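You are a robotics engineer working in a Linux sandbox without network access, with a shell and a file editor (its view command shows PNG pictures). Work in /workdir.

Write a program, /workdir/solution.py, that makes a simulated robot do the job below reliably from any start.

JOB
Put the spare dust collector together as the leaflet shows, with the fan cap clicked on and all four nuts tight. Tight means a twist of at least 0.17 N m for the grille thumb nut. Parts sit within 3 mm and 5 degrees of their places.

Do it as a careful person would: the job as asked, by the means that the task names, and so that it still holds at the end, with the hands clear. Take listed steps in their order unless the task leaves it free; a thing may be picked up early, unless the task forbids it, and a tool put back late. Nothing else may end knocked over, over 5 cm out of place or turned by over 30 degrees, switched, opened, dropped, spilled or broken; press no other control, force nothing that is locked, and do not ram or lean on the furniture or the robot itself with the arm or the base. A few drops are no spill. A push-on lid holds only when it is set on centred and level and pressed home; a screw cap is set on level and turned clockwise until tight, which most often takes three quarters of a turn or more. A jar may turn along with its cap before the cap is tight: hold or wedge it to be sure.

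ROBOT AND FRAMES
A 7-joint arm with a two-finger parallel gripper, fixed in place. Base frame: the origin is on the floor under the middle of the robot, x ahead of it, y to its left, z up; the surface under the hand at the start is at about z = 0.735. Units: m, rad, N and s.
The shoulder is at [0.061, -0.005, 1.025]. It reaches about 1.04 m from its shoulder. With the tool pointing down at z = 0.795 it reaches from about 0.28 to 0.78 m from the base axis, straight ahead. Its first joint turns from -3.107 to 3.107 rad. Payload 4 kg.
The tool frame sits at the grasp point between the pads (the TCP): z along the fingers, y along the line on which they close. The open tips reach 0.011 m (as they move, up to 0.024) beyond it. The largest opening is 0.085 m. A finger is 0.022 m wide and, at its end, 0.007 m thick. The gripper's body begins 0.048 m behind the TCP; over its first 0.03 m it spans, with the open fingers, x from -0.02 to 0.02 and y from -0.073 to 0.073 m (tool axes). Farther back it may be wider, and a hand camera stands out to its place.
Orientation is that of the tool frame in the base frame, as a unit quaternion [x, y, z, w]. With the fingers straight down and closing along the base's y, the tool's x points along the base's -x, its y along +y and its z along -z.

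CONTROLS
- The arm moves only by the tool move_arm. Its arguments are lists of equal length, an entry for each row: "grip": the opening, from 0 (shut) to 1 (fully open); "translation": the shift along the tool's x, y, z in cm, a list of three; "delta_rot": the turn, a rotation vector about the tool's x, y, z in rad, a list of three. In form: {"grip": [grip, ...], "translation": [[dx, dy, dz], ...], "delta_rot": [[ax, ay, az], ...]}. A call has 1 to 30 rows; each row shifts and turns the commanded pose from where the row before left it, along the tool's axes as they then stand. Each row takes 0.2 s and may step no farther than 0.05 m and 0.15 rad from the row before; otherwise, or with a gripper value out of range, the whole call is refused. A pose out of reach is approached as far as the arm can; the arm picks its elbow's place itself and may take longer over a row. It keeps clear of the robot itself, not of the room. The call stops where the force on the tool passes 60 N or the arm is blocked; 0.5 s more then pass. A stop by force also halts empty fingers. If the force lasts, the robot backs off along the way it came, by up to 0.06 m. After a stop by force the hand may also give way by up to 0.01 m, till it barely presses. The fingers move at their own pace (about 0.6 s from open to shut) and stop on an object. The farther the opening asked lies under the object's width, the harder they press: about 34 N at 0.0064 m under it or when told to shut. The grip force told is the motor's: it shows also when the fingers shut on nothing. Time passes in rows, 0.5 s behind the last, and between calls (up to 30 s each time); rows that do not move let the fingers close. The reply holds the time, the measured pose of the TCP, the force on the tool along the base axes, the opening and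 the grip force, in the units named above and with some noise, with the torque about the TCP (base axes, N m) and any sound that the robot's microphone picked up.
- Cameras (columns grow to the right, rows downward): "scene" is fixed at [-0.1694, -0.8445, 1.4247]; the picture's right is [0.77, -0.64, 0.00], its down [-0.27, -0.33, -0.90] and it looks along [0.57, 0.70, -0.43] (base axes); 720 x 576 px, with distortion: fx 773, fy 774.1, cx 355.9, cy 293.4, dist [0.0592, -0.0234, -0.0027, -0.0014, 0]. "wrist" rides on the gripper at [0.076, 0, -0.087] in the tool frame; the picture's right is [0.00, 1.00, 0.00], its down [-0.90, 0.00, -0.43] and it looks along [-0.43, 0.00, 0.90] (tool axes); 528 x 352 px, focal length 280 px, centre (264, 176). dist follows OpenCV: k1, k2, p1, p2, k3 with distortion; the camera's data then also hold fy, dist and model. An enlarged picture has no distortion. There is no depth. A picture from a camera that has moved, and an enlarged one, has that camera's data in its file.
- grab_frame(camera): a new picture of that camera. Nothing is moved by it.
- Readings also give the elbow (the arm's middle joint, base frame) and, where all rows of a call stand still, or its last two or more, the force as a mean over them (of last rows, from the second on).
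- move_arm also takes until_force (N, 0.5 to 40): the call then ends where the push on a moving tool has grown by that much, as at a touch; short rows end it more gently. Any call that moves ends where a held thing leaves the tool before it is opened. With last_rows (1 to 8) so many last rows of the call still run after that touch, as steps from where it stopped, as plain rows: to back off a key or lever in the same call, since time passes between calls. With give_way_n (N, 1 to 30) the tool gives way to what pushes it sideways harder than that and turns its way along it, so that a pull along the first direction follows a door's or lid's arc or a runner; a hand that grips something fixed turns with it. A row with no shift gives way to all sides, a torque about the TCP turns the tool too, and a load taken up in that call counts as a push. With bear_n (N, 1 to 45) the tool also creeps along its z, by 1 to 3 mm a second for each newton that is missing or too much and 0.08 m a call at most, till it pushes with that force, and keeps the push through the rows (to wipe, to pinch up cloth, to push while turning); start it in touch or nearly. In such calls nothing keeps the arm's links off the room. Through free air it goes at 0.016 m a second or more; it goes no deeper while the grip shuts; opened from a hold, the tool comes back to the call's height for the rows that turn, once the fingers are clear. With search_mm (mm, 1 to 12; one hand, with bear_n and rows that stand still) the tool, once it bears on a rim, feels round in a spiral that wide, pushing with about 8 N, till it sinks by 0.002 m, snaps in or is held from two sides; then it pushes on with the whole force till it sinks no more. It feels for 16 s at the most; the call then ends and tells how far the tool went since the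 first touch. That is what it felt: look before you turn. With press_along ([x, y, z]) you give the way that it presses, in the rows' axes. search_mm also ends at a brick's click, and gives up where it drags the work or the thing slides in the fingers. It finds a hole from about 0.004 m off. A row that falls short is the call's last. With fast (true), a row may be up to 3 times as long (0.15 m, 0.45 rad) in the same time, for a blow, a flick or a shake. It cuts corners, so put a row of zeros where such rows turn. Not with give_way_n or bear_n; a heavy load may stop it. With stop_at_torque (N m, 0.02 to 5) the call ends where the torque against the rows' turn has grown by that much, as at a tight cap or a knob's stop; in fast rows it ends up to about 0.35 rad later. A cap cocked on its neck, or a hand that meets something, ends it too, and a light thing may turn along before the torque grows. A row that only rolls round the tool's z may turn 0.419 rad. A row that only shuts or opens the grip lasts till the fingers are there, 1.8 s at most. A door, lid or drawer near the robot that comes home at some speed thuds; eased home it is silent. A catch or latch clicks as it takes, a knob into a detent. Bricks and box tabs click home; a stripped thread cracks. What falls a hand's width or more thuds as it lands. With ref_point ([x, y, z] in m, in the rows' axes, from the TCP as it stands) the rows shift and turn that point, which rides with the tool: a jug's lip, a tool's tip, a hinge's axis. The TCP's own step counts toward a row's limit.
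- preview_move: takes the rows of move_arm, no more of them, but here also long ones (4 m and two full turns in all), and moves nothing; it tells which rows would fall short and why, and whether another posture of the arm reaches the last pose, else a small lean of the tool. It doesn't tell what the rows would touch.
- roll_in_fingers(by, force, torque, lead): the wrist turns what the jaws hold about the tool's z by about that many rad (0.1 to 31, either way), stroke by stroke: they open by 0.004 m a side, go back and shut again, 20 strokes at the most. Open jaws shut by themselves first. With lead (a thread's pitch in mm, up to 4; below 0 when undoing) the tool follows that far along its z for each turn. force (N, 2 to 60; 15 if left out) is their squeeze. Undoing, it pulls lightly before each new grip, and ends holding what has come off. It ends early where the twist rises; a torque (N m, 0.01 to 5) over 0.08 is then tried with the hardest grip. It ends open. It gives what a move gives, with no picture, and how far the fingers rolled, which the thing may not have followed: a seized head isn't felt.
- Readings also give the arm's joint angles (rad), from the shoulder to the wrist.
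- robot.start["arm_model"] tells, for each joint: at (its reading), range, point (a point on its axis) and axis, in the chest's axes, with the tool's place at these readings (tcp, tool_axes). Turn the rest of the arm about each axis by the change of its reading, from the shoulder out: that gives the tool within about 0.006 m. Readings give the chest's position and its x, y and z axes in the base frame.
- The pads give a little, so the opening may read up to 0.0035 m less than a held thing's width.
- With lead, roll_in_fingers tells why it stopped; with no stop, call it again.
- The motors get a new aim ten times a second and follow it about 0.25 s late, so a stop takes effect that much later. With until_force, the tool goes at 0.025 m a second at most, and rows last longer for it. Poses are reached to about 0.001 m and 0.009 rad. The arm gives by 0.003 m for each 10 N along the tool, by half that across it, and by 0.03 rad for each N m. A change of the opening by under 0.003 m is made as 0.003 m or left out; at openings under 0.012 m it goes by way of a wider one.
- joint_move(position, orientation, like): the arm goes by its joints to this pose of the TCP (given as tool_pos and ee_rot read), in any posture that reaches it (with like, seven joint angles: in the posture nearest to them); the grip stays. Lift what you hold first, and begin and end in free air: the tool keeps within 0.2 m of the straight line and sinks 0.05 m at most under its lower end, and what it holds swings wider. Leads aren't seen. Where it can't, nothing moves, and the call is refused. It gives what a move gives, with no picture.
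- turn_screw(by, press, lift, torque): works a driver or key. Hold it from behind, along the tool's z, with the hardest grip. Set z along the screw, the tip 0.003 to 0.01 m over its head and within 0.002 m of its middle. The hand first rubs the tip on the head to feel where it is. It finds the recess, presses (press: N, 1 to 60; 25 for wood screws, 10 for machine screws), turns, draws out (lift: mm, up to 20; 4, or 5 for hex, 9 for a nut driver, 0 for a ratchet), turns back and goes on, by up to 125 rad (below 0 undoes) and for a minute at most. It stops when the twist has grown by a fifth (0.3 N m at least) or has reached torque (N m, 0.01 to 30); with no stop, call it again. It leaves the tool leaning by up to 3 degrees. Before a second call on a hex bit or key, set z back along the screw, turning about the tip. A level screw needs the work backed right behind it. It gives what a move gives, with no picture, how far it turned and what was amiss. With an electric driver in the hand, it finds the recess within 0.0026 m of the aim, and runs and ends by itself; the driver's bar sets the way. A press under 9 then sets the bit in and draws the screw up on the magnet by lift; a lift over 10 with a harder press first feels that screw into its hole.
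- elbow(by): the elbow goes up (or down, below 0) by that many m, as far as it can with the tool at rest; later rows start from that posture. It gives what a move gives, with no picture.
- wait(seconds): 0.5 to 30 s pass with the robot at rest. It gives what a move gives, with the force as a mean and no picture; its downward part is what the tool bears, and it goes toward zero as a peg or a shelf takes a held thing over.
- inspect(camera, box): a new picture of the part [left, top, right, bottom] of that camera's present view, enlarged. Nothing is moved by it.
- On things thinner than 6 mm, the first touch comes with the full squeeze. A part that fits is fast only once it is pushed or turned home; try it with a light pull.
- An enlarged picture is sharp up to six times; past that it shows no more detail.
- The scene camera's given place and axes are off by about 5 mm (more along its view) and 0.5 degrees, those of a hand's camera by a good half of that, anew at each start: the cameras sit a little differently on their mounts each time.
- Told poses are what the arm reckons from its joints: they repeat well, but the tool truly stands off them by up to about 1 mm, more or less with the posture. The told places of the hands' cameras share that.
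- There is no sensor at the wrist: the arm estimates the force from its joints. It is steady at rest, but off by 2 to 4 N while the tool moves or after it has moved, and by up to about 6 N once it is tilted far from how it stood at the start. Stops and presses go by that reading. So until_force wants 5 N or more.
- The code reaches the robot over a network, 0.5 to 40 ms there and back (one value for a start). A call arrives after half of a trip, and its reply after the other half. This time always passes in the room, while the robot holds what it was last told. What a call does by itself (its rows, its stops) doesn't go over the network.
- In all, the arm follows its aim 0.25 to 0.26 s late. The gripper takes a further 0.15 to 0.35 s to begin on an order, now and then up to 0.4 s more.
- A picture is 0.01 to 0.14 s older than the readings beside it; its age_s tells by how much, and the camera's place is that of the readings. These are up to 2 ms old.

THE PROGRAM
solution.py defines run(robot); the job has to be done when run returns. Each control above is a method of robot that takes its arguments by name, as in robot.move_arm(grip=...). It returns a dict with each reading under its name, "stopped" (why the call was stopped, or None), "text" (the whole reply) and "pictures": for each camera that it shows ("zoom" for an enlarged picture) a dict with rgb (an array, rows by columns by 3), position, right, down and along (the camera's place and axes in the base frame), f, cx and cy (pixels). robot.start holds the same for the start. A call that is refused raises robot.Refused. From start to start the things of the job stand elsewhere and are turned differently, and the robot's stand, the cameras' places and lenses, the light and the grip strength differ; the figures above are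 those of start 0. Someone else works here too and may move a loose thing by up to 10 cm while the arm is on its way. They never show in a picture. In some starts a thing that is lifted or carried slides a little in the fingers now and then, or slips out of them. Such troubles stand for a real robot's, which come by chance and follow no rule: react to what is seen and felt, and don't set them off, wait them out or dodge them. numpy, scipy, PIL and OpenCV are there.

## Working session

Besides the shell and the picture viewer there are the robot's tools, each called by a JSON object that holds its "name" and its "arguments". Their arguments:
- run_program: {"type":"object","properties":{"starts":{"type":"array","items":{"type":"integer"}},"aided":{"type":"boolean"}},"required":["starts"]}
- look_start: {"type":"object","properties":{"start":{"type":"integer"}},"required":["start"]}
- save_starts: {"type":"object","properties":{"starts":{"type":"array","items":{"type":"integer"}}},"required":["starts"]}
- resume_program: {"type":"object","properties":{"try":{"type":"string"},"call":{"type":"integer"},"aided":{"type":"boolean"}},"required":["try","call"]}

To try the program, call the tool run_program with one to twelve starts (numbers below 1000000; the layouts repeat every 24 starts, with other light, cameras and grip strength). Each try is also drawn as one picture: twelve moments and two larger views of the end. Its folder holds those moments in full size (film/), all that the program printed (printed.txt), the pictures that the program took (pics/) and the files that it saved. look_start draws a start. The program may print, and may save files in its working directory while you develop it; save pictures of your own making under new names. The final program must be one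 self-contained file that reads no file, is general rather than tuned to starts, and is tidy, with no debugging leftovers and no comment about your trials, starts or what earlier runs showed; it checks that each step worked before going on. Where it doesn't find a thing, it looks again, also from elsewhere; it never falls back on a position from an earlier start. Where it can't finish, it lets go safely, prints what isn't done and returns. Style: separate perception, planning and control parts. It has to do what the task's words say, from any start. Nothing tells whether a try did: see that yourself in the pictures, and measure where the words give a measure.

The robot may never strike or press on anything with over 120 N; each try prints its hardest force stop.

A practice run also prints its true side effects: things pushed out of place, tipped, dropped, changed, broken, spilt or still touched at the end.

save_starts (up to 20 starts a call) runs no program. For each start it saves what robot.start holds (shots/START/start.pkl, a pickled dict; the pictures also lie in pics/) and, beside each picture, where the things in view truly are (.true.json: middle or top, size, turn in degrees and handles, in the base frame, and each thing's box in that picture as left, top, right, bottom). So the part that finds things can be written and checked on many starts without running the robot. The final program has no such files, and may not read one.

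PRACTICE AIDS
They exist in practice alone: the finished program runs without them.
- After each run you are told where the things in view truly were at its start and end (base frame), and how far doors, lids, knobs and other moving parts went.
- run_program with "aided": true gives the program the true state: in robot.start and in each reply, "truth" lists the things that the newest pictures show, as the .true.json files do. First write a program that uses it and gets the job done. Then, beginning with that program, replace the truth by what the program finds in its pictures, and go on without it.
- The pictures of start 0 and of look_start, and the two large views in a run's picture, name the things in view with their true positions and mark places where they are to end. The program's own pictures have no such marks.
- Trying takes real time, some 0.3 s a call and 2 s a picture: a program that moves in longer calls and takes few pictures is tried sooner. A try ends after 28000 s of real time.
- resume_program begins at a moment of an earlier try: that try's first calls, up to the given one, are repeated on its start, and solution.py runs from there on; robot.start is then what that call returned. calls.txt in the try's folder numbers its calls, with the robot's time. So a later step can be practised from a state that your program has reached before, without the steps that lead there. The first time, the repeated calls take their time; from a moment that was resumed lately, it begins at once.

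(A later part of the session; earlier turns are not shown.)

```bash
cd /workdir; cat src/a_head.py src/b_shapes.py src/c_models.py
```

```text
"""Assembles the spare dust collector in the order of its leaflet.

Sections: geometry, part models, perception, planning, control, the job.
Lengths are in metres unless they are multiplied by MM; angles are in radians.
"""
import contextlib
import itertools
import math

import cv2
import numpy as np
from scipy.optimize import least_squares
from scipy.spatial.transform import Rotation

MM = 0.001
UP = np.array([0.0, 0.0, 1.0])
TABLE = 0.735


# =============================================================================
# Geometry
# =============================================================================

def turn(vector):
    """Rotation matrix of a rotation vector."""
    return cv2.Rodrigues(np.asarray(vector, float))[0]


def turn_of(matrix):
    """Rotation vector of a rotation matrix."""
    return Rotation.from_matrix(matrix).as_rotvec()


def yawed(angle):
    return turn([0.0, 0.0, angle])


def unit(vectors):
    vectors = np.asarray(vectors, float)
    return vectors / np.maximum(np.linalg.norm(vectors, axis=-1, keepdims=True), 1e-12)


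def norm(vector):
    return math.hypot(*vector)


def wrap(angle, period=2 * math.pi):
    return (angle + period / 2) % period - period / 2


def turn_between(a, b):
    """The smallest rotation that takes direction a to direction b."""
    axis = np.cross(a, b)
    if norm(axis) < 1e-9 and np.dot(a, b) < 0:
        return turn(math.pi * unit(np.cross(a, [0.6, 0.8, 0.0])))
    return turn(unit(axis) * math.atan2(norm(axis), np.dot(a, b)))


class Pose:
    """A rigid placement: rotation R and position p."""

    def __init__(self, p=(0.0, 0.0, 0.0), R=None):
        self.p = np.array(p, float)
        self.R = np.eye(3) if R is None else np.array(R, float)

    @staticmethod
    def flat(x, y, z, yaw=0.0):
        return Pose((x, y, z), yawed(yaw))

    def __matmul__(self, other):
        return Pose(self.p + self.R @ other.p, self.R @ other.R)

    def __call__(self, points):
        return np.asarray(points) @ self.R.T + self.p

    def inverse(self):
        return Pose(-self.R.T @ self.p, self.R.T)

    def shifted(self, shift):
        return Pose(self.p + shift, self.R)

    def raised(self, height):
        return self.shifted(height * UP)

    def turned(self, vector, about=None):
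        """Turned by a rotation vector about a point, both in the outer frame."""
        about = self.p if about is None else np.asarray(about)
        rotation = turn(vector)
        return Pose(about + rotation @ (self.p - about), rotation @ self.R)

    def toward(self, other, share):
        return Pose(self.p + share * (other.p - self.p),
                    self.R @ turn(share * turn_of(self.R.T @ other.R)))

    @property
    def yaw(self):
        return math.atan2(self.R[1, 0] - self.R[0, 1], self.R[0, 0] + self.R[1, 1])

    @property
    def tilt(self):
        return math.acos(min(1.0, max(-1.0, self.R[2, 2])))


# =============================================================================
# Part models
# =============================================================================

class Block:
    """An upright prism on a rounded rectangle, solid or with a bore (sizes in mm).

    `edges` names the edges that show in pictures: T top, t top of the bore, B bottom,
    b bottom of the bore, S upright outline. `fillet` rounds the top edge.
    """

    def __init__(self, half, radius, heights, at=(0, 0), bore=None, edges="TtBS", fillet=0.0,
                 lobes=None, place=None):
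        self.half = np.broadcast_to(np.array(half, float), 2) * MM
        self.radius = radius * MM
        self.low, self.high = heights[0] * MM, heights[1] * MM
        self.bore = None if bore is None else (
            np.broadcast_to(np.array(bore[0], float), 2) * MM, bore[1] * MM)
        self.edges, self.fillet, self.lobes = edges, fillet * MM, lobes
        self.place = place or Pose((at[0] * MM, at[1] * MM, 0.0))

    @staticmethod
    def disc(radius, heights, at=(0, 0), bore=None, **options):
        return Block(radius, radius, heights, at, bore and (bore, bore), **options)

    @staticmethod
    def outline(half, radius, step):
        """Points and outward normals round a rounded rectangle."""
        points, normals = [], []
        for k, sign in enumerate(((1, 1), (-1, 1), (-1, -1), (1, -1))):
            centre = (half - radius) * sign
            count = int(round(radius * math.pi / 2 / step + 0.25))
            if half.max() - radius < 1e-5:
                count = max(count, 5)
            angles = (k + (np.arange(count) + 0.5) / max(count, 1)) * math.pi / 2
            arc = np.c_[np.cos(angles), np.sin(angles)]
            points.append(centre + radius * arc)
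            normals.append(arc)
            out = np.array([(0, 1), (-1, 0), (0, -1), (1, 0)][k], float)
            length = 2 * (half - radius)[k % 2]
            count = int(round(length / step))
            run = (np.arange(count) + 0.5)[:, None] / max(count, 1) * length
            points.append(centre + radius * out + run * np.array([-out[1], out[0]]))
            normals.append(np.tile(out, (count, 1)))
        return np.vstack(points), np.vstack(normals)

    def rim(self, step):
        if self.lobes is None:
            return self.outline(self.half, self.radius, step)
        count, depth = self.lobes[0], self.lobes[1] * MM
        angles = np.arange(6 * count) * math.pi / (3 * count)
        radial = np.c_[np.cos(angles), np.sin(angles)]
        reach = self.radius - depth * (1 - np.cos(count * angles)) / 2
        slope = depth * count * np.sin(count * angles) / 2 / reach
        return radial * reach[:, None], unit(radial + slope[:, None] * radial[:, ::-1] * (-1, 1))

    def samples(self, eye, step):
        """Edge points as seen from `eye`: rows of point, tangent and the way out of the solid."""
        eye = self.place.inverse()(eye)
        rows = []

        def ring(points, normals, height, upward, fillet=0.0):
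            point = np.c_[points, np.full(len(points), height)]
            out = np.c_[normals, np.zeros(len(points))]
            tangent = np.cross(UP, out)
            if fillet:
                point -= fillet * (out + UP)
                side = unit(np.cross(tangent, point - eye))
                side *= np.sign(side @ UP + (side * out).sum(1))[:, None]
                point += fillet * side
                keep = (side[:, 2] > -0.05) & ((side * out).sum(1) > -0.05)
                rows.append(np.hstack([point, tangent, side])[keep])
            else:
                across = out if upward == 0 else out + upward * UP
                rows.append(np.hstack([point, tangent, across]))

        if "T" in self.edges:
            ring(*self.rim(step), self.high, 0, self.fillet)
        if "B" in self.edges:
            ring(*self.rim(step), self.low, -1)
        if self.bore is not None:
            points, normals = self.outline(*self.bore, step)
            if "t" in self.edges:
                ring(points, -normals, self.high, 0)
            if "b" in self.edges:
                ring(points, -normals, self.low, 0)
        if "S" in self.edges:
            top = self.high - self.fillet
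            count = max(2, int(round((top - self.low) / step)))
            heights = self.low + (np.arange(count) + 0.5) / count * (top - self.low)
            radius = self.radius - (0 if self.lobes is None else 0.15 * self.lobes[1] * MM)
            for sign in ((1, 1), (-1, 1), (-1, -1), (1, -1)):
                centre = (self.half - self.radius) * sign
                away = eye[:2] - centre
                if norm(away) < max(radius * 1.05, 0.12 * abs(eye[2] - top)):
                    continue
                for side in (-1, 1):
                    angle = math.atan2(away[1], away[0]) + side * math.acos(radius / norm(away))
                    out = np.array([math.cos(angle), math.sin(angle)])
                    if (out * sign).min() >= 0:
                        line = np.tile(np.r_[centre + radius * out, 0, UP, out, 0], (count, 1))
                        line[:, 2] = heights
                        rows.append(line)
        rows = np.vstack(rows) if rows else np.zeros((0, 9))
        return np.hstack([self.place(rows[:, :3]), rows[:, 3:6] @ self.place.R.T,
                          rows[:, 6:] @ self.place.R.T])

    @staticmethod
    def depth(points, half, radius):
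        """Signed distance of plane points from a rounded rectangle."""
        q = np.abs(points) - (half - radius)
        outside = np.hypot(np.maximum(q[..., 0], 0), np.maximum(q[..., 1], 0))
        return outside + np.minimum(np.maximum(q[..., 0], q[..., 1]), 0) - radius

    def distance(self, points):
        """Signed distance of points from the block."""
        points = self.place.inverse()(points)
        side = self.depth(points[:, :2], self.half, self.radius)
        if self.bore is not None:
            side = np.maximum(side, -self.depth(points[:, :2], *self.bore))
        upright = np.maximum(points[:, 2] - self.high, self.low - points[:, 2])
        outside = np.hypot(np.maximum(side, 0), np.maximum(upright, 0))
        return outside + np.minimum(np.maximum(side, upright), 0)

    def skin(self, step=5 * MM):
        """Points on the block's upright faces."""
        rim = self.rim(step)[0]
        heights = np.linspace(self.low, self.high, 1 + int((self.high - self.low) / step + 0.9))
        return self.place(np.vstack([np.c_[rim, np.full(len(rim), z)] for z in heights]))

    def hides(self, points, eye, margin):
        """Which points lie behind the block; a margin grows it (or shrinks it, below 0)."""
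        local = self.place.inverse()
        points, eye = local(points), local(eye)
        if margin < 0:
            margin -= 0.3 * self.fillet
        high = np.r_[self.half, self.high] + margin
        low = np.r_[-self.half, self.low] - margin
        ray = eye - points
        ray[np.abs(ray) < 1e-9] = 1e-9
        a, b = (low - points) / ray, (high - points) / ray
        enter = np.maximum(np.minimum(a, b).max(1), 0)
        leave = np.minimum(np.maximum(a, b).min(1), 1)
        hidden = enter < leave
        index = np.flatnonzero(hidden)
        if len(index):
            shares = enter[index, None] + (leave - enter)[index, None] * np.linspace(0.002, 0.998, 14)
            path = points[index, None, :2] + shares[..., None] * ray[index, None, :2]
            if self.lobes is not None and margin < 0:
                margin -= self.lobes[1] * MM
            inside = self.depth(path, self.half, self.radius) < margin
            if self.bore is not None:
                inside &= self.depth(path, *self.bore) > -margin
            hidden[index] = inside.any(1)
        return hidden


class Blade(Block):
    """A flat blade that widens along its x from a root to a tip with rounded corners."""

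    def __init__(self, root, tip, radius, thickness, place):
        super().__init__((tip[0], tip[1] + 1), 0, (-thickness / 2, thickness / 2), edges="TB",
                         place=place)
        self.root, self.tip = np.array(root) * MM, np.array(tip) * MM
        self.corner = radius * MM
        self.flank = unit([self.root[1] - self.tip[1], self.tip[0] - self.root[0]])

    def rim(self, step):
        along = np.array([self.flank[1], -self.flank[0]])
        centre_x = self.tip[0] - self.corner
        start = self.root - self.corner * self.flank
        centre = start + along * (centre_x - start[0]) / along[0]
        angles = np.array([0.25, 0.5, 0.75]) * math.atan2(self.flank[1], self.flank[0])
        arc = np.c_[np.cos(angles), np.sin(angles)]
        shares = np.linspace(0.1, 1, max(3, int(0.02 / step)))[:, None]
        points = np.vstack([start + shares * (centre - start) + self.corner * self.flank,
                            centre + self.corner * arc,
                            [(self.tip[0], centre[1] * share) for share in (0.25, 0.75)]])
        normals = np.vstack([np.tile(self.flank, (len(shares), 1)), arc, [(1, 0), (1, 0)]])
        return np.vstack([points, points * (1, -1)]), np.vstack([normals, normals * (1, -1)])

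    def depth(self, points, half, radius):
        folded = np.stack([points[..., 0], np.abs(points[..., 1])], -1)
        flank, end = (folded - self.root) @ self.flank, folded[..., 0] - self.tip[0]
        corner = 0.62 * (flank + end) + 0.3 * self.corner
        return np.maximum.reduce([flank, end, corner, self.root[0] - folded[..., 0]])


CORNERS = ((1, 1), (-1, 1), (-1, -1), (1, -1))
STUDS = [(61 * a, 61 * b) for a, b in CORNERS]

# Ways in which a part can lie, as rotation vectors (x, y).
UPRIGHT, FLIPPED = (0.0, 0.0), (math.pi, 0.0)
ON_EDGE, ON_SIDE, ON_SHAFT = (math.pi / 2, 0.0), (0.0, math.pi / 2), (2.35, 0.0)


class Kind:
    """A kind of part: its blocks (origin in the middle of its underside) and how to tell it.

    `period` is the turn about its axis that maps it onto itself (0 for a round part), `face`
    the height of the edges by which it is spotted from above, and `tones` names the tone
    that it has at some of its points.
    """

    def __init__(self, name, count, period, face, blocks, **tones):
        self.name, self.count, self.period, self.blocks = name, count, period, blocks
        self.face = face * MM
        self.tones = {tone: np.array(points) * MM for tone, points in tones.items()}
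        corners = np.vstack([block.place(np.array([
            (a * block.half[0], b * block.half[1], height)
            for a, b in CORNERS for height in (block.low, block.high)])) for block in blocks])
        self.half = np.abs(corners[:, :2]).max(0)
        self.height = corners[:, 2].max()
        self.middle = np.array([0.0, 0.0, self.height / 2])
        self.step = min(3.5 * MM, max(0.9 * MM, max(2 * self.half.max(), self.height) / 40))
        self.skin = np.vstack([block.skin() for block in blocks])
        self.radius = float(np.hypot(self.skin[:, 0], self.skin[:, 1]).max())

    def hides(self, points, eye, margin):
        hidden = np.zeros(len(points), bool)
        for block in self.blocks:
            hidden |= block.hides(points, eye, margin)
        return hidden

    def visible_edges(self, eye):
        rows = np.vstack([block.samples(eye, self.step) for block in self.blocks])
        lifted = rows[:, :3] + 0.3 * MM * unit(eye - rows[:, :3])
        return rows[~self.hides(lifted, eye, -0.12 * MM)]

    def distance(self, points):
        return np.min([block.distance(points) for block in self.blocks], axis=0)

    def lying(self, tilt):
        """The part turned by a rotation vector (x, y), with its middle over the origin and resting on z = 0."""
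        pose = Pose(R=turn([*tilt, 0.0]))
        return pose.shifted(-np.r_[pose(self.middle)[:2], pose(self.skin)[:, 2].min() * any(tilt)])

    def alike(self, pose, most=24):
        """The poses in which the part fills the same room as in this one."""
        count = min(most, round(2 * math.pi / self.period)) if self.period else most
        return [pose @ Pose(R=yawed(2 * math.pi * k / count)) for k in range(count)]


def circle(radius, height, count=8):
    return [(radius * math.cos(angle), radius * math.sin(angle), height)
            for angle in (np.arange(count) + 0.5) * 2 * math.pi / count]


HOUSING = Kind("housing", 1, math.pi / 2, 60.5, [
    Block(80, 12.5, (4, 60.5), bore=(76.5, 9.2)),
    Block(78, 10.5, (0, 11.6), edges=""),
    Block(78, 10.5, (11.5, 11.6), bore=(76.5, 9.2), edges="t"),
    Block(24.5, 5, (11.6, 19), bore=(20.5, 3.4), edges="TtB"),
    *[Block.disc(3, (11.6, 98.9), at, edges="TS", fillet=1.2) for at in STUDS]])

MOTOR = Kind("motor", 1, math.pi / 2, 19.6, [
    Block(19.95, 5.1, (0.4, 19.4), fillet=0.8),
    Block.disc(14, (19.4, 19.8), edges="T"),
    Block.disc(4, (19.8, 42.4), edges="TS", fillet=1.2)], dark=circle(20, 19.4, 4))

FAN = Kind("fan wheel", 1, 2 * math.pi / 7, 6, [
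    Block.disc(12.9, (0, 17), bore=4.35, edges="Tt"),
    *[Blade((12, 4.15), (47.8, 12.5), 4.5, 1.6,
            Pose((0, 0, 5.2 * MM), yawed(k * 2 * math.pi / 7) @ turn([0.29, 0, 0])))
      for k in range(7)]], red=circle(9, 17))

CAP = Kind("fan cap", 1, 0, 9.6, [Block.disc(9.43, (0.4, 9.9), fillet=1)], dark=circle(5.5, 9.9))

SLEEVE = Kind("spacer sleeve", 4, 0, 49.8, [Block.disc(7.96, (0.3, 49.8), bore=3.6)],
              light=circle(5.8, 49.8), dark=circle(1, 49.8))

FRAME = Kind("filter frame", 1, math.pi, 22.2, [
    Block(80, 12.5, (0.3, 22.1), bore=(76.9, 9.5)),
    Block(78, 10.5, (0, 5), edges=""),
    Block(78, 10.5, (4.9, 5), bore=(76.9, 9.5), edges="t"),
    Block((2.05, 30), 1, (5, 21.7), edges="T"),
    *[Block.disc(7.55, (5, 23), at, bore=3.45, edges="TtS") for at in STUDS],
    *[Block((23.6, 51.6), 3.1, (5, 10), (x, 0), bore=((20.5, 48.5), 1), edges="Tt")
      for x in (-36, 36)],
    *[Block((17, 14), 1, (4.9, 5), (x, y), bore=((15.85, 12.85), 0.5), edges="t")
      for x in (-36, 36) for y in (-31, 0, 31)]])

FILTER = Kind("filter", 2, math.pi, 16.8, [
    Block((19.95, 47.9), 1.9, (0.1, 16.8), bore=((18, 46.1), 0.5)),
    Block((18.5, 46.5), 0.5, (0, 15), edges="")],
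    teal=[(x, y, 16.8) for x in (-19, 19) for y in range(-40, 41, 10)])

GRILLE = Kind("grille", 1, 2 * math.pi, 3, [
    Block(80, 12.7, (0, 3), edges="T"),
    Block.disc(6.85, (3, 18), fillet=1),
    *[Block.disc(2.9, (3, 13.7), (x, 62), fillet=1) for x in (-26, 26)],
    *[Block.disc(5, (2.9, 3), at, bore=3.35, edges="t") for at in STUDS],
    *[Block((20, 3), 1, (2.9, 3), (x, y), bore=((18.4, 1.95), 1.9), edges="t")
      for x in (-36, 36) for y in range(-45, 37, 9)]],
    dark=[(x, -45, 3) for x in (-46, -36, -26, 26, 36, 46)],
    light=[(x, 45, 3) for x in (-46, -36, -26, 26, 36, 46)])

NUT = Kind("thumb nut", 4, math.pi / 6, 13.9, [
    Block.disc(12.52, (0.1, 13.9), bore=3.38, lobes=(12, 0.97))], dark=circle(8, 13.9))

REST = Kind("wrist rest", 1, math.pi, 22, [Block((42, 15), 9.3, (1.5, 24), fillet=3.5)],
            red=[(x, y, 24) for x in (-30, 0, 30) for y in (-7, 7)])

KINDS = (HOUSING, FRAME, GRILLE, FAN, REST, FILTER, MOTOR, NUT, SLEEVE, CAP)

OPENING = 85.1 * MM
PAD_HALF_WIDTH = 11 * MM
CAMERA = Pose((76.3 * MM, 0.1 * MM, -85.8 * MM),
              np.array([[0, 1, 0], [-0.90268, 0, -0.43031], [-0.43031, 0, 0.90268]]).T)


def tip_reach(width):
    """How far the fingertips lie beyond the TCP at an opening."""
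    return math.sqrt((57.5 * MM) ** 2 - (width / 2 - 5.7 * MM) ** 2) - 33.3 * MM


def finger_blocks(width):
    """Pads, fingers and links in the tool frame."""
    tip, gap = tip_reach(width) / MM, width / 2 / MM
    sizes = ((11, 0, 7.5, tip - 38, tip), (8, 7, 13.5, tip - 38, tip - 14),
             (19.5, 1, 15, tip - 70, tip - 38), (13.5, 1, 32, tip - 70, tip - 39))
    return [Block((half, (outer - inner) / 2), 0, (low, high), (0, side * (gap + (inner + outer) / 2)))
            for half, inner, outer, low, high in sizes for side in (-1, 1)]


HAND_BODY = [Block((20, 70), 5, (-95, -52)), Block((38, 43), 30, (-140, -78)),
             Block.disc(47, (-310, -140)), Block((42, 48), 10, (-172, -136), (42, 0)),
             Block((21, 18), 3, (-122, -78), (83, 0))]
```

```bash
cd /workdir; cat src/d_fit.py src/e_part.py
```

```text
# =============================================================================
# Perception
# =============================================================================

DIRECTIONS = 8


def sample(image, pixels):
    """Bilinear values of an image at an array of (column, row) points."""
    pixels = np.asarray(pixels, np.float32)
    grid = pixels.reshape(len(pixels), -1, 2)
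    values = cv2.remap(image, grid, None, cv2.INTER_LINEAR, borderMode=cv2.BORDER_REPLICATE)
    return values.reshape(pixels.shape[:-1] + image.shape[2:])


def gradients(image, blur):
    smooth = cv2.GaussianBlur(image, (0, 0), blur)
    return (cv2.Scharr(smooth, cv2.CV_32F, 1, 0, scale=1 / 32),
            cv2.Scharr(smooth, cv2.CV_32F, 0, 1, scale=1 / 32))


def direction_bins(normals):
    angles = np.arctan2(normals[..., 1], normals[..., 0])
    return np.round(angles / math.pi * DIRECTIONS).astype(int) % DIRECTIONS


def edge_distances(gx, gy, floor):
    """For each direction, the distance of every pixel from the nearest edge that faces that way."""
    xx, yy, xy = (gx * gx).mean(2), (gy * gy).mean(2), (gx * gy).mean(2)
    angle = 0.5 * np.arctan2(2 * xy, xx - yy)
    strength = np.sqrt(xx + yy) * 16
    edges = cv2.Canny((strength * np.cos(angle)).astype(np.int16),
                      (strength * np.sin(angle)).astype(np.int16),
                      16 * floor, 26 * floor, L2gradient=True) > 0
    maps = []
    for k in range(DIRECTIONS):
        facing = np.abs(wrap(angle - k * math.pi / DIRECTIONS, math.pi)) < math.pi / DIRECTIONS
        maps.append(cv2.distanceTransform((~(edges & facing)).astype(np.uint8), cv2.DIST_L2, 3))
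    return np.minimum(maps, 99.0)


def camera_pose(picture):
    axes = np.array([picture["right"], picture["down"], picture["along"]]).T
    return Pose(picture["position"], Rotation.from_matrix(axes).as_matrix())


class View:
    """An enlarged picture of the hand camera, with the tool pose and opening it was taken at.

    `seat` is the told place of the camera on the tool and `mount` its true offset from there.
    """

    def __init__(self, picture, mount, width, seat=CAMERA):
        self.image = np.asarray(picture["rgb"], np.float32)
        self.size = np.array(self.image.shape[1::-1])
        self.f = picture["f"]
        self.centre = np.array([picture["cx"], picture["cy"]]) - 0.5
        self.told = camera_pose(picture)
        self.camera = self.told @ mount
        self.tool = self.told @ seat.inverse()
        self.fingers = finger_blocks(width)
        self.gx, self.gy = gradients(self.image, 0.8)
        grain = float(np.percentile(np.sqrt((self.gx ** 2 + self.gy ** 2).mean(2)), 30))
        self.floor = min(max(1.6, 3.0 * grain), 4.5)
        self.distances = edge_distances(self.gx, self.gy, self.floor)
        self.white = float(np.percentile(self.image.mean(2), 92))

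    def project(self, points):
        local = self.camera.inverse()(points)
        return self.centre + self.f * local[..., :2] / np.maximum(local[..., 2:], 1e-3)

    def rays(self, pixels):
        local = (np.asarray(pixels) - self.centre) / self.f
        return unit(np.concatenate([local, np.ones_like(local[..., :1])], -1)) @ self.camera.R.T

    def colours(self, points):
        return sample(self.image, self.project(points))

    def shows(self, points, others=(), border=3):
        """Which points lie in the picture, clear of the fingers and of the other parts."""
        pixels = self.project(points)
        seen = ((pixels > border) & (pixels < self.size - 1 - border)).all(1)
        local = self.tool.inverse()
        for block in self.fingers:
            seen &= ~block.hides(local(points), local(self.camera.p), 1.0 * MM)
        for kind, pose in others:
            local = pose.inverse()
            lifted = points + 1.5 * MM * unit(self.camera.p - points)
            seen &= ~kind.hides(local(lifted), local(self.camera.p), 0.4 * MM)
        return seen

    def motion(self, points, about):
        """Pixel motion of points for each shift along, and turn about, the base axes (n, 2, 6)."""
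        local = self.camera.inverse()(points)
        slope = np.zeros((len(points), 2, 3))
        slope[:, 0, 0] = slope[:, 1, 1] = 1
        slope[:, :, 2] = -local[:, :2] / local[:, 2:]
        slope = slope * (self.f / local[:, 2])[:, None, None] @ self.camera.R.T
        return np.concatenate([slope, np.cross((points - about)[:, None], slope)], axis=2)

    def nearest_edges(self, pixels, normals, reach):
        """Offset along each normal to the best edge within reach, and whether there is one."""
        steps = np.arange(-math.ceil(reach) - 1, math.ceil(reach) + 1.1, 0.5)
        line = pixels[:, None] + steps[None, :, None] * normals[:, None]
        tangents = normals[:, ::-1] * (-1, 1)
        gx, gy = (np.mean([sample(g, line + k * tangents[:, None]) for k in (-1.2, 0, 1.2)], axis=0)
                  for g in (self.gx, self.gy))
        nx, ny = normals[:, 0, None, None], normals[:, 1, None, None]
        across = np.sqrt(((gx * nx + gy * ny) ** 2).mean(2))
        along = np.sqrt(((gy * nx - gx * ny) ** 2).mean(2))
        middle = across[:, 1:-1]
        peak = ((middle >= across[:, 2:]) & (middle > across[:, :-2]) & (middle > self.floor)
                & (along[:, 1:-1] < 0.6 * middle))
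        merit = peak * np.sqrt(np.minimum(middle, 25)) * np.exp(-(steps[1:-1] / reach) ** 2 * 1.5)
        best, rows = merit.argmax(1) + 1, np.arange(len(pixels))
        before, here, after = (across[rows, best + k] for k in (-1, 0, 1))
        offsets = steps[best] + 0.25 * (before - after) / np.minimum(before - 2 * here + after, -1e-6)
        found = (merit.max(1) > 0) & (np.abs(offsets) <= reach)
        return np.where(found, offsets, 0.0), found


def spread(shift, angles, axes=None):
    """Covariance of a pose from deviations (mm and degrees) along the given axes."""
    deviations = np.r_[np.broadcast_to(shift, 3) * MM, np.radians(np.broadcast_to(angles, 3))]
    frame = np.kron(np.eye(2), np.eye(3) if axes is None else axes)
    return frame @ np.diag(deviations ** 2) @ frame.T


def nudged(kind, pose, change):
    """The pose after a shift and a turn about the part's middle."""
    return pose.turned(change[3:], pose(kind.middle)).shifted(change[:3])


def change_between(kind, start, end):
    return np.r_[end(kind.middle) - start(kind.middle), turn_of(end.R @ start.R.T)]


class Match:
    """A model laid on one picture: its pose, how much of it was found and how firmly."""

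    def __init__(self, pose, support=0.0, share=0.0, information=None, covariance=None):
        self.pose, self.support, self.share = pose, support, share
        self.information, self.covariance = information, covariance


def model_edges(kind, pose, view, others):
    """Edge points of a model that the view should show, their pixels, normals and share of all."""
    rows = kind.visible_edges(pose.inverse()(view.camera.p))
    points = pose(rows[:, :3])
    pixels = view.project(points)
    tangents = view.project(points + 1e-4 * rows[:, 3:6] @ pose.R.T) - pixels
    seen = view.shows(points, others) if len(points) else np.zeros(0, bool)
    normals = unit(tangents[:, ::-1] * (-1, 1))
    return points[seen], pixels[seen], normals[seen], seen.sum() / max(len(seen), 1)


def coarse_change(view, pixels, normals, motion, covariance):
    """The change of pose, within the covariance, that best lays the points on the picture's edges."""
    random = np.random.default_rng(0)
    chosen = random.permutation(len(pixels))[:220]
    pixels, bins = pixels[chosen], direction_bins(normals[chosen])
    root = np.linalg.cholesky(covariance + 1e-14 * np.eye(6))
    motion = motion[chosen] @ root
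    extent = math.sqrt((motion ** 2).sum((1, 2)).mean())
    if extent < 1.5:
        return np.zeros(6)
    motion = motion.reshape(-1, 6).astype(np.float32)
    trials, scale = random.normal(size=(2500, 6)) * 1.2, 1.0
    trials[0] = 0
    while True:
        tolerance = max(1.5, 0.3 * scale * extent)
        moved = (trials.astype(np.float32) @ motion.T).reshape(len(trials), -1, 2) + pixels + 0.5
        columns = np.clip(moved[..., 0].astype(int), 0, view.size[0] - 1)
        rows = np.clip(moved[..., 1].astype(int), 0, view.size[1] - 1)
        merit = np.maximum(0, 1 - view.distances[bins, rows, columns] / (1.5 * tolerance)).mean(1)
        best = trials[np.argsort(0.002 * (trials ** 2).sum(1) - merit)[:25]]
        if scale * extent < 2.0:
            return root @ best[0]
        scale *= 0.5
        trials = np.repeat(best, 32, axis=0) + random.normal(size=(800, 6)) * scale * 0.7
        trials[:25] = best


def match(kind, view, guess, covariance, others=()):
    """Lay a model on a picture, starting from a guess of the given covariance."""
    pose = guess
    points, pixels, normals, share = model_edges(kind, pose, view, others)
    if len(points) < 12:
        return Match(guess)
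    pose = nudged(kind, pose, coarse_change(
        view, pixels, normals, view.motion(points, pose(kind.middle)), covariance))
    prior = np.linalg.inv(covariance + 1e-14 * np.eye(6))
    pixel_size = norm(pose(kind.middle) - view.camera.p) / view.f
    noise = math.hypot(0.3, 0.05 * MM / pixel_size)
    for reach in (9, 6, 4):
        points, pixels, normals, share = model_edges(kind, pose, view, others)
        if len(points) < 12:
            return Match(guess)
        local = pose.inverse()(points)
        for _ in range(3):
            points = pose(local)
            offsets, found = view.nearest_edges(view.project(points), normals, reach * noise + 0.5)
            slope = np.einsum("ni,nij->nj", normals, view.motion(points, pose(kind.middle)))
            weights = found / (1 + (offsets / (0.4 * reach * noise)) ** 2)
            weights *= min(1.0, 30 / len(points)) / noise ** 2
            information = slope.T @ (slope * weights[:, None])
            pull = slope.T @ (offsets * weights) - prior @ change_between(kind, guess, pose)
            pose = nudged(kind, pose, np.linalg.solve(information + prior, pull))
    support = float((found & (np.abs(offsets) < 3 * noise)).mean())
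    return Match(pose, support, share, information, np.linalg.inv(information + prior))


class Part:
    """A part with its estimated pose and the covariance of that estimate."""

    def __init__(self, kind, pose, covariance):
        self.kind, self.pose, self.covariance = kind, pose, covariance
        self.fitted = False

    @property
    def middle(self):
        return self.pose(self.kind.middle)

    @property
    def fallen(self):
        return self.pose.tilt > 0.3

    def carry(self, motion):
        frame = np.kron(np.eye(2), motion.R)
        self.pose, self.covariance = motion @ self.pose, frame @ self.covariance @ frame.T

    def noise(self, found, view):
        """Covariance of a match, with what a single picture gets wrong about depth and tilt."""
        ray = self.middle - view.camera.p
        size = max(self.kind.radius, self.kind.height / 4)
        depth = math.hypot(0.25, 0.08 * norm(ray) / size)
        return found.covariance + spread((0.15, 0.15, depth), math.hypot(0.1, 0.015 / size),
                                         turn_between(UP, unit(ray)))

    def surprise(self, found, view):
        """How many deviations a match lies from the estimate."""
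        change = change_between(self.kind, self.pose, found.pose)
        return math.sqrt(change @ np.linalg.solve(self.covariance + self.noise(found, view), change))

    def fuse(self, found, view):
        gain = self.covariance @ np.linalg.inv(self.covariance + self.noise(found, view))
        self.pose = nudged(self.kind, self.pose, gain @ change_between(self.kind, self.pose, found.pose))
        self.covariance = (np.eye(6) - gain) @ self.covariance
        self.covariance = (self.covariance + self.covariance.T) / 2


def calibrate(housing, sightings):
    """The camera's offset on its mount and the housing's pose, from views and their matches."""
    seen = [(view.told, view.camera.inverse() @ found.pose,
             np.linalg.cholesky(np.linalg.inv(found.covariance + spread(0.25, 0.04))).T)
            for view, found in sightings]

    def poses(values):
        return Pose(values[:3], turn(values[3:6])), nudged(HOUSING, housing, values[6:])

    def residuals(values):
        mount, pose = poses(values)
        misfits = [weight @ change_between(HOUSING, pose, told @ mount @ local)
                   for told, local, weight in seen]
        return np.r_[np.concatenate(misfits), values[:3] / (4 * MM), values[3:6] / 0.006,
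                     (pose.p[2] - TABLE) / (0.4 * MM), pose.R[:2, 2] / 0.002]

    return poses(least_squares(residuals, np.zeros(12), x_scale=1e-3, loss="soft_l1", f_scale=2).x)
```

```bash
cd /workdir; cat src/f_find.py src/l_observer.py
```

```text
def ground_point(view, pixel, height):
    ray = view.rays(pixel)
    return view.camera.p + ray * (height - view.camera.p[2]) / min(ray[2], -0.5)


def proposals(kind, view, ground, limit, tilt=(0.0, 0.0)):
    """Scores and poses, best first, at which the upper edges of a kind, so tilted, fit the picture."""
    attitude = kind.lying(tilt)
    rows = kind.visible_edges(attitude.inverse()((0.0, 0.0, 0.4)))
    rows = np.c_[attitude(rows[:, :3]), rows[:, 3:6] @ attitude.R.T]
    face, span = (np.median(rows[:, 2]), 12 * MM) if any(tilt) else (kind.face, 6 * MM)
    rows = rows[np.abs(rows[:, 2] - face) < span]
    rows = rows[np.random.default_rng(0).permutation(len(rows))[:72]]
    radius = np.hypot(rows[:, 0], rows[:, 1]).max() if any(tilt) else kind.radius

    height = ground + face
    centre = ground_point(view, view.size / 2, height)
    plane = Pose(centre, yawed(math.atan2(view.camera.R[1, 0], view.camera.R[0, 0])) @ np.diag([1, -1, -1]))
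    pixel = norm(centre - view.camera.p) / view.f
    cell = max(pixel, min(radius / 20, 2.5 * MM))
    outline = plane.inverse()([ground_point(view, view.size * corner, height)
                               for corner in ((0, 0), (1, 0), (1, 1), (0, 1))])[:, :2]
    pad = math.ceil(radius / cell) + 1
    low = np.maximum(outline.min(0), -0.35) - pad * cell
    size = ((np.minimum(outline.max(0), 0.35) + pad * cell - low) / cell).astype(int)
    grid = np.stack([*np.meshgrid(*(low[k] + cell * np.arange(size[k]) for k in (0, 1))),
                     np.zeros(size[::-1])], -1)
    pixels = view.project(plane(grid)).astype(np.float32)
    nearness = []
    for distances in view.distances:
        near = np.exp(-(distances * pixel / (1.3 * cell)) ** 2).astype(np.float32)
        near -= 0.6 * cv2.blur(near, (int(12 * cell / pixel),) * 2)
        nearness.append(cv2.remap(near, pixels, None, cv2.INTER_LINEAR, borderValue=0.2))

    yaws = np.arange(0, math.tau if any(tilt) else max(kind.period, 1e-3), 2 * cell / radius)
    best = np.full(size[::-1] - 2 * pad, -np.inf, np.float32)
    best_yaw = np.zeros_like(best)
    for yaw in yaws:
        rotation = (plane.R.T @ yawed(yaw))[:2]
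        offsets = pad + np.round(rows[:, :3] @ rotation.T / cell).astype(int)
        score = np.zeros_like(best)
        for (x, y), k in zip(offsets, direction_bins((rows[:, 3:6] @ rotation.T)[:, ::-1] * (-1, 1))):
            score += nearness[k][y:y + best.shape[0], x:x + best.shape[1]]
        best_yaw[score > best] = yaw
        best = np.maximum(best, score)
    best /= len(rows)
    poses = []
    while len(poses) < limit and best.max() > 0.33:
        y, x = np.unravel_index(best.argmax(), best.shape)
        place = Pose.flat(*plane(grid[y + pad, x + pad])[:2], ground, best_yaw[y, x])
        poses.append((best[y, x], place @ attitude))
        cv2.circle(best, (int(x), int(y)), int(0.7 * kind.half.min() / cell), 0, -1)
    return poses


TONES = {"dark": lambda r, g, b: r + g + b < 2.0,
         "light": lambda r, g, b: r + g + b > 2.2,
         "red": lambda r, g, b: r > 1.15 * max(g, b) and r > 0.7,
         "teal": lambda r, g, b: g > 1.08 * r}


def has_tones(kind, pose, view):
    for tone, points in kind.tones.items():
        points = pose(points)
        points = points[view.shows(points)]
        if not len(points) or not TONES[tone](*np.median(view.colours(points), axis=0) / view.white):
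            return False
    return True


class Sighting(Part):
    """Something in a picture that may be a part."""

    def __init__(self, kind, found, view):
        super().__init__(kind, found.pose, found.covariance + spread(1, 0.5))
        self.merit = found.support + 0.3 * found.share
        self.eye = view.camera.p

    def clashes(self, part):
        """Whether it lies in a part's place, or behind that part."""
        local = part.pose.inverse()
        points = local(self.pose(self.kind.skin * (0.8, 0.8, 1)))[:, :2]
        corner = min(part.kind.half.min(), part.kind.blocks[0].radius)
        inside = ((Block.depth(points, part.kind.half, corner) < 0)
                  & (np.hypot(points[:, 0], points[:, 1]) < part.kind.radius))
        face = local(self.pose([(0, 0, self.kind.face)]))
        return inside.any() or part.kind.hides(face, local(self.eye), 0.0).any()


def resting(kind, shift, height=2.5):
    """Covariance of a part that lies on the table, a tray or, if it is wide, partly on a rim."""
    tilt = 2.0 if kind.radius > 40 * MM else 0.4
    return spread((shift, shift, height), (tilt, tilt, 4))


def sightings(kind, view):
    """All in a picture that has the edges and the tones of a kind of part."""
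    ground, doubt = (7, 5) if kind is GRILLE else (2, 2.5)
    least = {CAP: 0.87, REST: 0.8, MOTOR: 0.65}.get(kind, 0.57)
    limit = kind.count + (6 if kind.radius < 0.02 else 2)
    poses = [pose for _, pose in proposals(kind, view, TABLE + ground * MM, limit)]
    if kind is GRILLE:
        poses += [pose @ Pose(R=yawed(math.pi)) for pose in poses]
    matches = [match(kind, view, pose, resting(kind, 2, doubt)) for pose in poses]
    return [Sighting(kind, found, view) for found in matches
            if found.support > least and found.share > 0.4 and has_tones(kind, found.pose, view)]


def tilts_of(kind):
    """The tilts at which a part that has fallen is looked for."""
    if kind.radius > 0.06:
        return [(0, 0)] + [(x * 0.16, y * 0.16) for x, y in ((1, 0), (-1, 0), (0, 1), (0, -1))]
    steps = (0.3, 0.6) if kind.radius > 0.04 else (0.35, 0.75, 1.15, math.pi / 2)
    axes = ((1, 0), (0, 1)) if kind.period == math.pi else ((1, 0),)
    return [(0, 0)] + [(x * step, y * step) for x, y in axes for step in steps]


def settled(part, others):
    """Whether a part rests on the table or on the others, without reaching into them."""
    skin = part.pose(part.kind.skin)
    gaps = np.min([skin[:, 2] - TABLE - 2 * MM] + [kind.distance(pose.inverse()(skin)) for kind, pose in others], 0)
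    touches = [part.kind.distance((part.pose.inverse() @ pose)(kind.skin)).min() for kind, pose in others]
    return min([gaps.min(), *touches]) < 5 * MM and (gaps < -3.5 * MM).mean() < 0.05


def locate(kind, views, others):
    """The part that several views agree on, wherever and however it lies among the others, or None."""
    top = max([TABLE + 3 * MM] + [pose((0, 0, other.height))[2] for other, pose in others])
    guesses = [guess for ground in np.arange(TABLE + 2 * MM, top, 14 * MM) for tilt in tilts_of(kind)
               for guess in proposals(kind, views[0], ground, 3 + kind.count, tilt)]
    best, best_merit, tried = None, 0.6, []
    for _, pose in sorted(guesses, key=lambda guess: -guess[0]):
        part = Part(kind, pose, spread((2, 2, 7), (7, 7, 5)))
        local = pose.inverse()
        if any(norm((local @ other).p) < 5 * MM and (local @ other).tilt < 0.2 for other in tried):
            continue
        if (len(tried) >= 60 or not views[0].shows(pose(kind.skin), others).mean() > 0.3
                or not has_tones(kind, pose, views[0])):
            continue
        tried.append(pose)
        for view in views:
            found = match(kind, view, part.pose, part.covariance + spread(0.5, 1), others)
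            if found.support > 0.4:
                part.fuse(found, view)
            elif view is views[0]:
                break
        else:
            checks = [match(kind, view, part.pose, spread(0.6, 0.8), others) for view in views]
            merit = sum(found.support * found.share for found in checks) / (0.15 + sum(found.share for found in checks))
            if merit > best_merit and settled(part, others):
                best, best_merit = part, merit
    return best


def wall_sign(wall, view):
    """+1 if the wall on a housing pose's -y side bears the switch, -1 if it has vents, else 0."""
    row = wall(np.array([(x, -80, 32) for x in np.arange(-50, 50, 0.5)]) * MM)
    switch = wall(np.array([(x, -80, z) for x in (54, 56, 58) for z in (30, 33, 36)]) * MM)
    if unit(view.camera.p - switch[0]) @ wall.R[:, 1] > -0.13 or not view.shows(np.vstack([row, switch])).all():
        return 0
    colours = view.colours(row)
    red, green, _ = np.median(view.colours(switch), axis=0) / colours.mean(0)
    grey = colours.mean(1)
    stripes = abs(np.exp(2j * math.pi * np.arange(len(grey)) / 15.5) @ (grey / grey.mean() - 1)) / len(grey)
    return int(red > 1.3 * green) - int(stripes > 0.025)


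def stereo_points(left, right):
    """Points in space that two views both show."""
    features = [cv2.SIFT_create().detectAndCompute(view.image.mean(2).astype(np.uint8), None)
                for view in (left, right)]
    if min(len(keys) for keys, _ in features) < 10:
        return np.zeros((0, 3))
    pairs = cv2.BFMatcher().knnMatch(features[0][1], features[1][1], k=2)
    pixels = np.array([(features[0][0][best.queryIdx].pt, features[1][0][best.trainIdx].pt)
                       for best, other in pairs if best.distance < 0.7 * other.distance]).reshape(-1, 2, 2)
    first, second = left.rays(pixels[:, 0]), right.rays(pixels[:, 1])
    base, normal = right.camera.p - left.camera.p, np.cross(first, second)
    depth = (np.cross(base, second) * normal).sum(1) / np.maximum((normal ** 2).sum(1), 1e-9)
    good = (np.abs(unit(normal) @ base) < 3 * MM) & (depth > 0.1) & (depth < 0.7)
    return (left.camera.p + first * depth[:, None])[good]


def leaflet_stand(points):
    """A block round the leaning board on which most of the points lie, or None."""
    points, board = points[points[:, 2] > TABLE + 15 * MM], []
    random = np.random.default_rng(0)
    for _ in range(400 if len(points) > 30 else 0):
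        a, b, c = random.choice(points, 3, replace=False)
        normal = unit(np.cross(b - a, c - a))
        near = points[np.abs((points - a) @ normal) < 4 * MM]
        if 0.15 < abs(normal[2]) < 0.8 and len(near) > len(board):
            board = near
    if len(board) < 30:
        return None
    board = board[(np.linalg.norm(board[:, None] - board, axis=2) < 40 * MM).sum(1) > 3]
    middle = board.mean(0)
    normal = np.linalg.svd(board - middle)[2][2]
    normal *= np.sign(normal[2])
    across = unit(np.cross(UP, normal))
    slope = np.cross(normal, across)
    foot = Pose(middle - slope * (middle[2] - TABLE) / slope[2], np.c_[across, slope, normal])
    span = foot.inverse()(board)[:, 0] / MM
    low, high = min(span.min() - 35, span.max() - 400), max(span.max() + 35, span.min() + 400)
    return Block(((high - low) / 2, 175), 0, (-60, 2), place=foot @ Pose(((low + high) / 2 * MM, 0.17, 0)))


class Ground:
    """A map of the table: 0 where it was seen smooth, 1 at edges such as a tray's rim, 2 unseen.

    `known` lists points that are known to lie over the table.
    """

    CELL, CORNER = 2 * MM, np.array([0.0, -1.0])

    def __init__(self):
        self.map = np.full((1000, 550), 2, np.uint8)
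        self.known = []

    def cells(self, points):
        cells = np.round((np.asarray(points)[..., :2] - self.CORNER) / self.CELL).astype(int)
        cells = np.clip(cells, 0, np.array(self.map.shape[::-1]) - 1)
        return cells[..., 1], cells[..., 0]

    def add(self, view):
        edges = (view.distances.min(0) < 2.5).astype(np.uint8)
        edges[-12:] = 2
        lens = np.array([[view.f, 0, view.centre[0]], [0, view.f, view.centre[1]], [0, 0, 1]])
        plane = view.camera.inverse() @ Pose(np.r_[self.CORNER, TABLE + 7 * MM])
        seen = cv2.warpPerspective(edges, lens @ np.c_[plane.R[:, :2] * self.CELL, plane.p],
                                   self.map.shape[::-1], flags=cv2.INTER_NEAREST | cv2.WARP_INVERSE_MAP,
                                   borderValue=2)
        self.map = np.minimum(self.map, seen)

    def spans(self, point, margin=0.0):
        """Whether a point lies among the known ones, or a hand's width before them."""
        known = np.array(self.known)[:, :2]
        return bool(((known.min(0) - (0.08, 0) - margin < point[:2]) & (point[:2] < known.max(0) + margin)).all())

    def roughness(self, points):
        return float(self.map[self.cells(points)].mean())

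    def mark(self, points):
        """Note that something was met at these places."""
        self.map[self.cells(points)] = 8


# Camera distance, spin, and the arcs' radii, span and spacing, for a first and a closer search.
SURVEYS = ((0.42, 1.57, (0.53, 0.80), 0.85, 0.17), (0.32, -1.57, (0.40, 0.62, 0.84), 1.15, 0.15))


class Observer:
    """Brings the hand camera to things and keeps the scene's estimates up to date."""

    def __init__(self, arm, scene):
        self.arm, self.reach, self.scene = arm, arm.reach, scene

    def match(self, part, view, search):
        others = [(other.kind, other.pose) for other in self.scene.near(part.middle, 0.13, [part])]
        return match(part.kind, view, part.pose, search, others)

    def sight(self, part, search, margin=8 * MM):
        """Take a picture of a part from where the camera is and lay its model on it."""
        view = self.arm.picture(part.pose(part.kind.skin), margin)
        return self.match(part, view, search), view

    def look_at(self, point, distance, spins=None, look=-UP):
        if spins is None:
            spin = self.reach.lean_and_spin(self.arm.aim)[1]
            spins = sorted((0.0, -1.3, 1.3, -2.3, 2.3), key=lambda other: abs(other - spin))
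        tool = viewpoint(self.scene, self.reach, point, distance, spins, look)
        if tool is not None:
            self.arm.travel(tool)
        return tool is not None

    def confirm(self, part):
        """Whether a closer look shows the part where it is thought to be."""
        if not self.look_at(part.middle, 0.2 + part.kind.radius):
            return False
        part.covariance = resting(part.kind, 4, 3)
        found, view = self.sight(part, part.covariance, 12 * MM)
        if found.support < 0.6 or not has_tones(part.kind, found.pose, view):
            return False
        part.fuse(found, view)
        return True

    def trace(self, kind, point):
        """Look from three sides for a part that may have fallen near a point. Returns whether it is found."""
        others = self.scene.near(point, 0.12)
        point = np.r_[point[:2], TABLE + (40 if any(part.fitted for part in others) else 10) * MM]
        across = yawed(self.reach.bearing(point))[:, 1]
        views = [self.arm.picture([point], 75 * MM + kind.radius) for slant in (0.0, 0.3, -0.3)
                 if self.look_at(point, 0.26 + kind.radius, look=unit(slant * across - UP))]
        part = locate(kind, views, [(other.kind, other.pose) for other in others]) if views else None
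        if part is not None:
            self.scene.parts.append(part)
        return part is not None

    def search(self, kinds, points, distance, spins=None, thorough=False):
        """Look at the points for missing parts of these kinds. Returns whether all are found."""
        def wanted():
            return [kind for kind in self.scene.missing() if kind in kinds]

        seen = []
        for point in points:
            if wanted() and self.look_at(point, distance, spins):
                view = self.arm.picture()
                self.scene.ground.add(view)
                seen += [one for kind in wanted() for one in sightings(kind, view)]
                while not thorough and (chosen := self.scene.pick_out(seen)):
                    seen.remove(chosen[0])
                    if self.confirm(chosen[0]):
                        self.scene.parts.append(chosen[0])
        self.scene.parts += self.scene.pick_out(seen)
        return not wanted()

    def survey(self, kinds, near=None):
        """Search the whole table, or outward from a point, and then more closely."""
        for distance, spin, *arcs in SURVEYS:
            points = survey_points(self.scene, self.reach, *arcs)
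            if self.scene.ground.known:
                points = [point for point in points if self.scene.ground.spans(point, 0.12)]
            if near is not None:
                points = [near, *sorted(points, key=lambda point: norm(point - near))]
            if self.search(kinds, points, distance, (spin, -spin), thorough=near is None):
                return True
        return False

    def map_ground(self, points):
        for point in points:
            if self.look_at(point, 0.42, (1.57, -1.57)):
                self.scene.ground.add(self.arm.picture())

    def find_stand(self, housing):
        """Measure the leaflet's stand, which leans behind the housing, from pairs of views."""
        for offset in (0.0, 0.3, -0.3):
            views = []
            for side in (-0.05, 0.05):
                bearing = self.reach.bearing(housing.middle) + offset + side
                point = self.reach.point(bearing, self.reach.radius(housing.middle) + 0.25, TABLE + 0.13)
                if self.look_at(point, 0.44, (0.0,), unit(0.62 * yawed(bearing)[:, 0] - UP)):
                    views.append(self.arm.picture([point], 0.22))
            if len(views) == 2:
                self.scene.stand = leaflet_stand(stereo_points(*views))
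                if self.scene.stand is not None:
                    return

    def study(self, housing):
        """Go round the housing to calibrate the camera and to tell the wall with the switch."""
        seen, signs = [], np.zeros(4)
        for slant in (0.55, 0.8):
            outward = [housing.pose.yaw + (k - 1) * math.pi / 2 for k in range(4)]
            sides = [wrap(angle - self.reach.bearing(housing.middle)) for angle in outward]
            spin = self.reach.lean_and_spin(self.arm.aim)[1]
            for k in np.argsort(np.array(sides) * -math.copysign(1, spin)):
                look = -math.sin(slant) * yawed(outward[k])[:, 0] - math.cos(slant) * UP
                if self.look_at(housing.middle, 0.33, [np.clip(sides[k], -2.3, 2.3)], look):
                    found, view = self.sight(housing, spread(5, 1.5), 15 * MM)
                    found = match(HOUSING, view, found.pose, spread(2, 1))
                    if found.support > 0.6:
                        seen.append((view, found))
                        signs += [wall_sign(wall, view) for wall in HOUSING.alike(found.pose)]
            if len(seen) >= 3 and (signs.max() > 0 or (signs < 0).sum() == 3):
                self.arm.mount, pose = calibrate(housing.pose, seen)
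                housing.pose = HOUSING.alike(pose)[signs.argmax()]
                return
        raise Setback("the housing does not show well enough")

    def move_assembly(self, base, before):
        """Move all that is fitted along with one of its parts."""
        motion = base.pose @ before.inverse()
        for part in self.scene.parts:
            if part.fitted and part is not base:
                part.carry(motion)

    def follow_assembly(self, base, anew=True):
        """Measure a fitted part, and so the whole assembly. Returns whether it showed."""
        if anew:
            base.covariance = spread((3, 3, 0.5), (0.15, 0.15, 2))
        before = base.pose
        found, view = self.sight(base, spread((3, 3, 1.5), (0.5, 0.5, 2)), 5 * MM)
        if found.support < 0.55 or found.share < 0.015:
            return False
        base.fuse(found, view)
        self.move_assembly(base, before)
        return True

    def seek_assembly(self):
        """Find the assembly by its topmost wide part after it has been moved."""
        top = [part for kind in (HOUSING, FRAME, GRILLE) for part in self.scene.of_kind(kind, True)][-1]
        before = top.pose
        for spin in (1.3, -1.3, 0.0):
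            if not self.look_at(top.middle, 0.4, [spin]):
                continue
            view = self.arm.picture(top.pose(top.kind.skin), 0.1)
            inside = [(part.kind, before.inverse() @ part.pose) for part in self.scene.parts
                      if part.fitted and part is not top]
            guesses = [Pose(pose.p, yawed(before.yaw + wrap(pose.yaw - before.yaw, math.pi / 2)))
                       for _, pose in proposals(top.kind, view, before.p[2], 3)]
            found = max((match(top.kind, view, guess, spread((2, 2, 1), (0.3, 0.3, 3)),
                               [(kind, guess @ pose) for kind, pose in inside])
                         for guess in [before, *guesses]), key=lambda found: found.support)
            if found.support > 0.6 and found.share > 0.2:
                top.pose = Pose.flat(*found.pose.p[:2], before.p[2], found.pose.yaw)
                self.move_assembly(top, before)
                return
        raise Setback("the housing is not to be seen")
```

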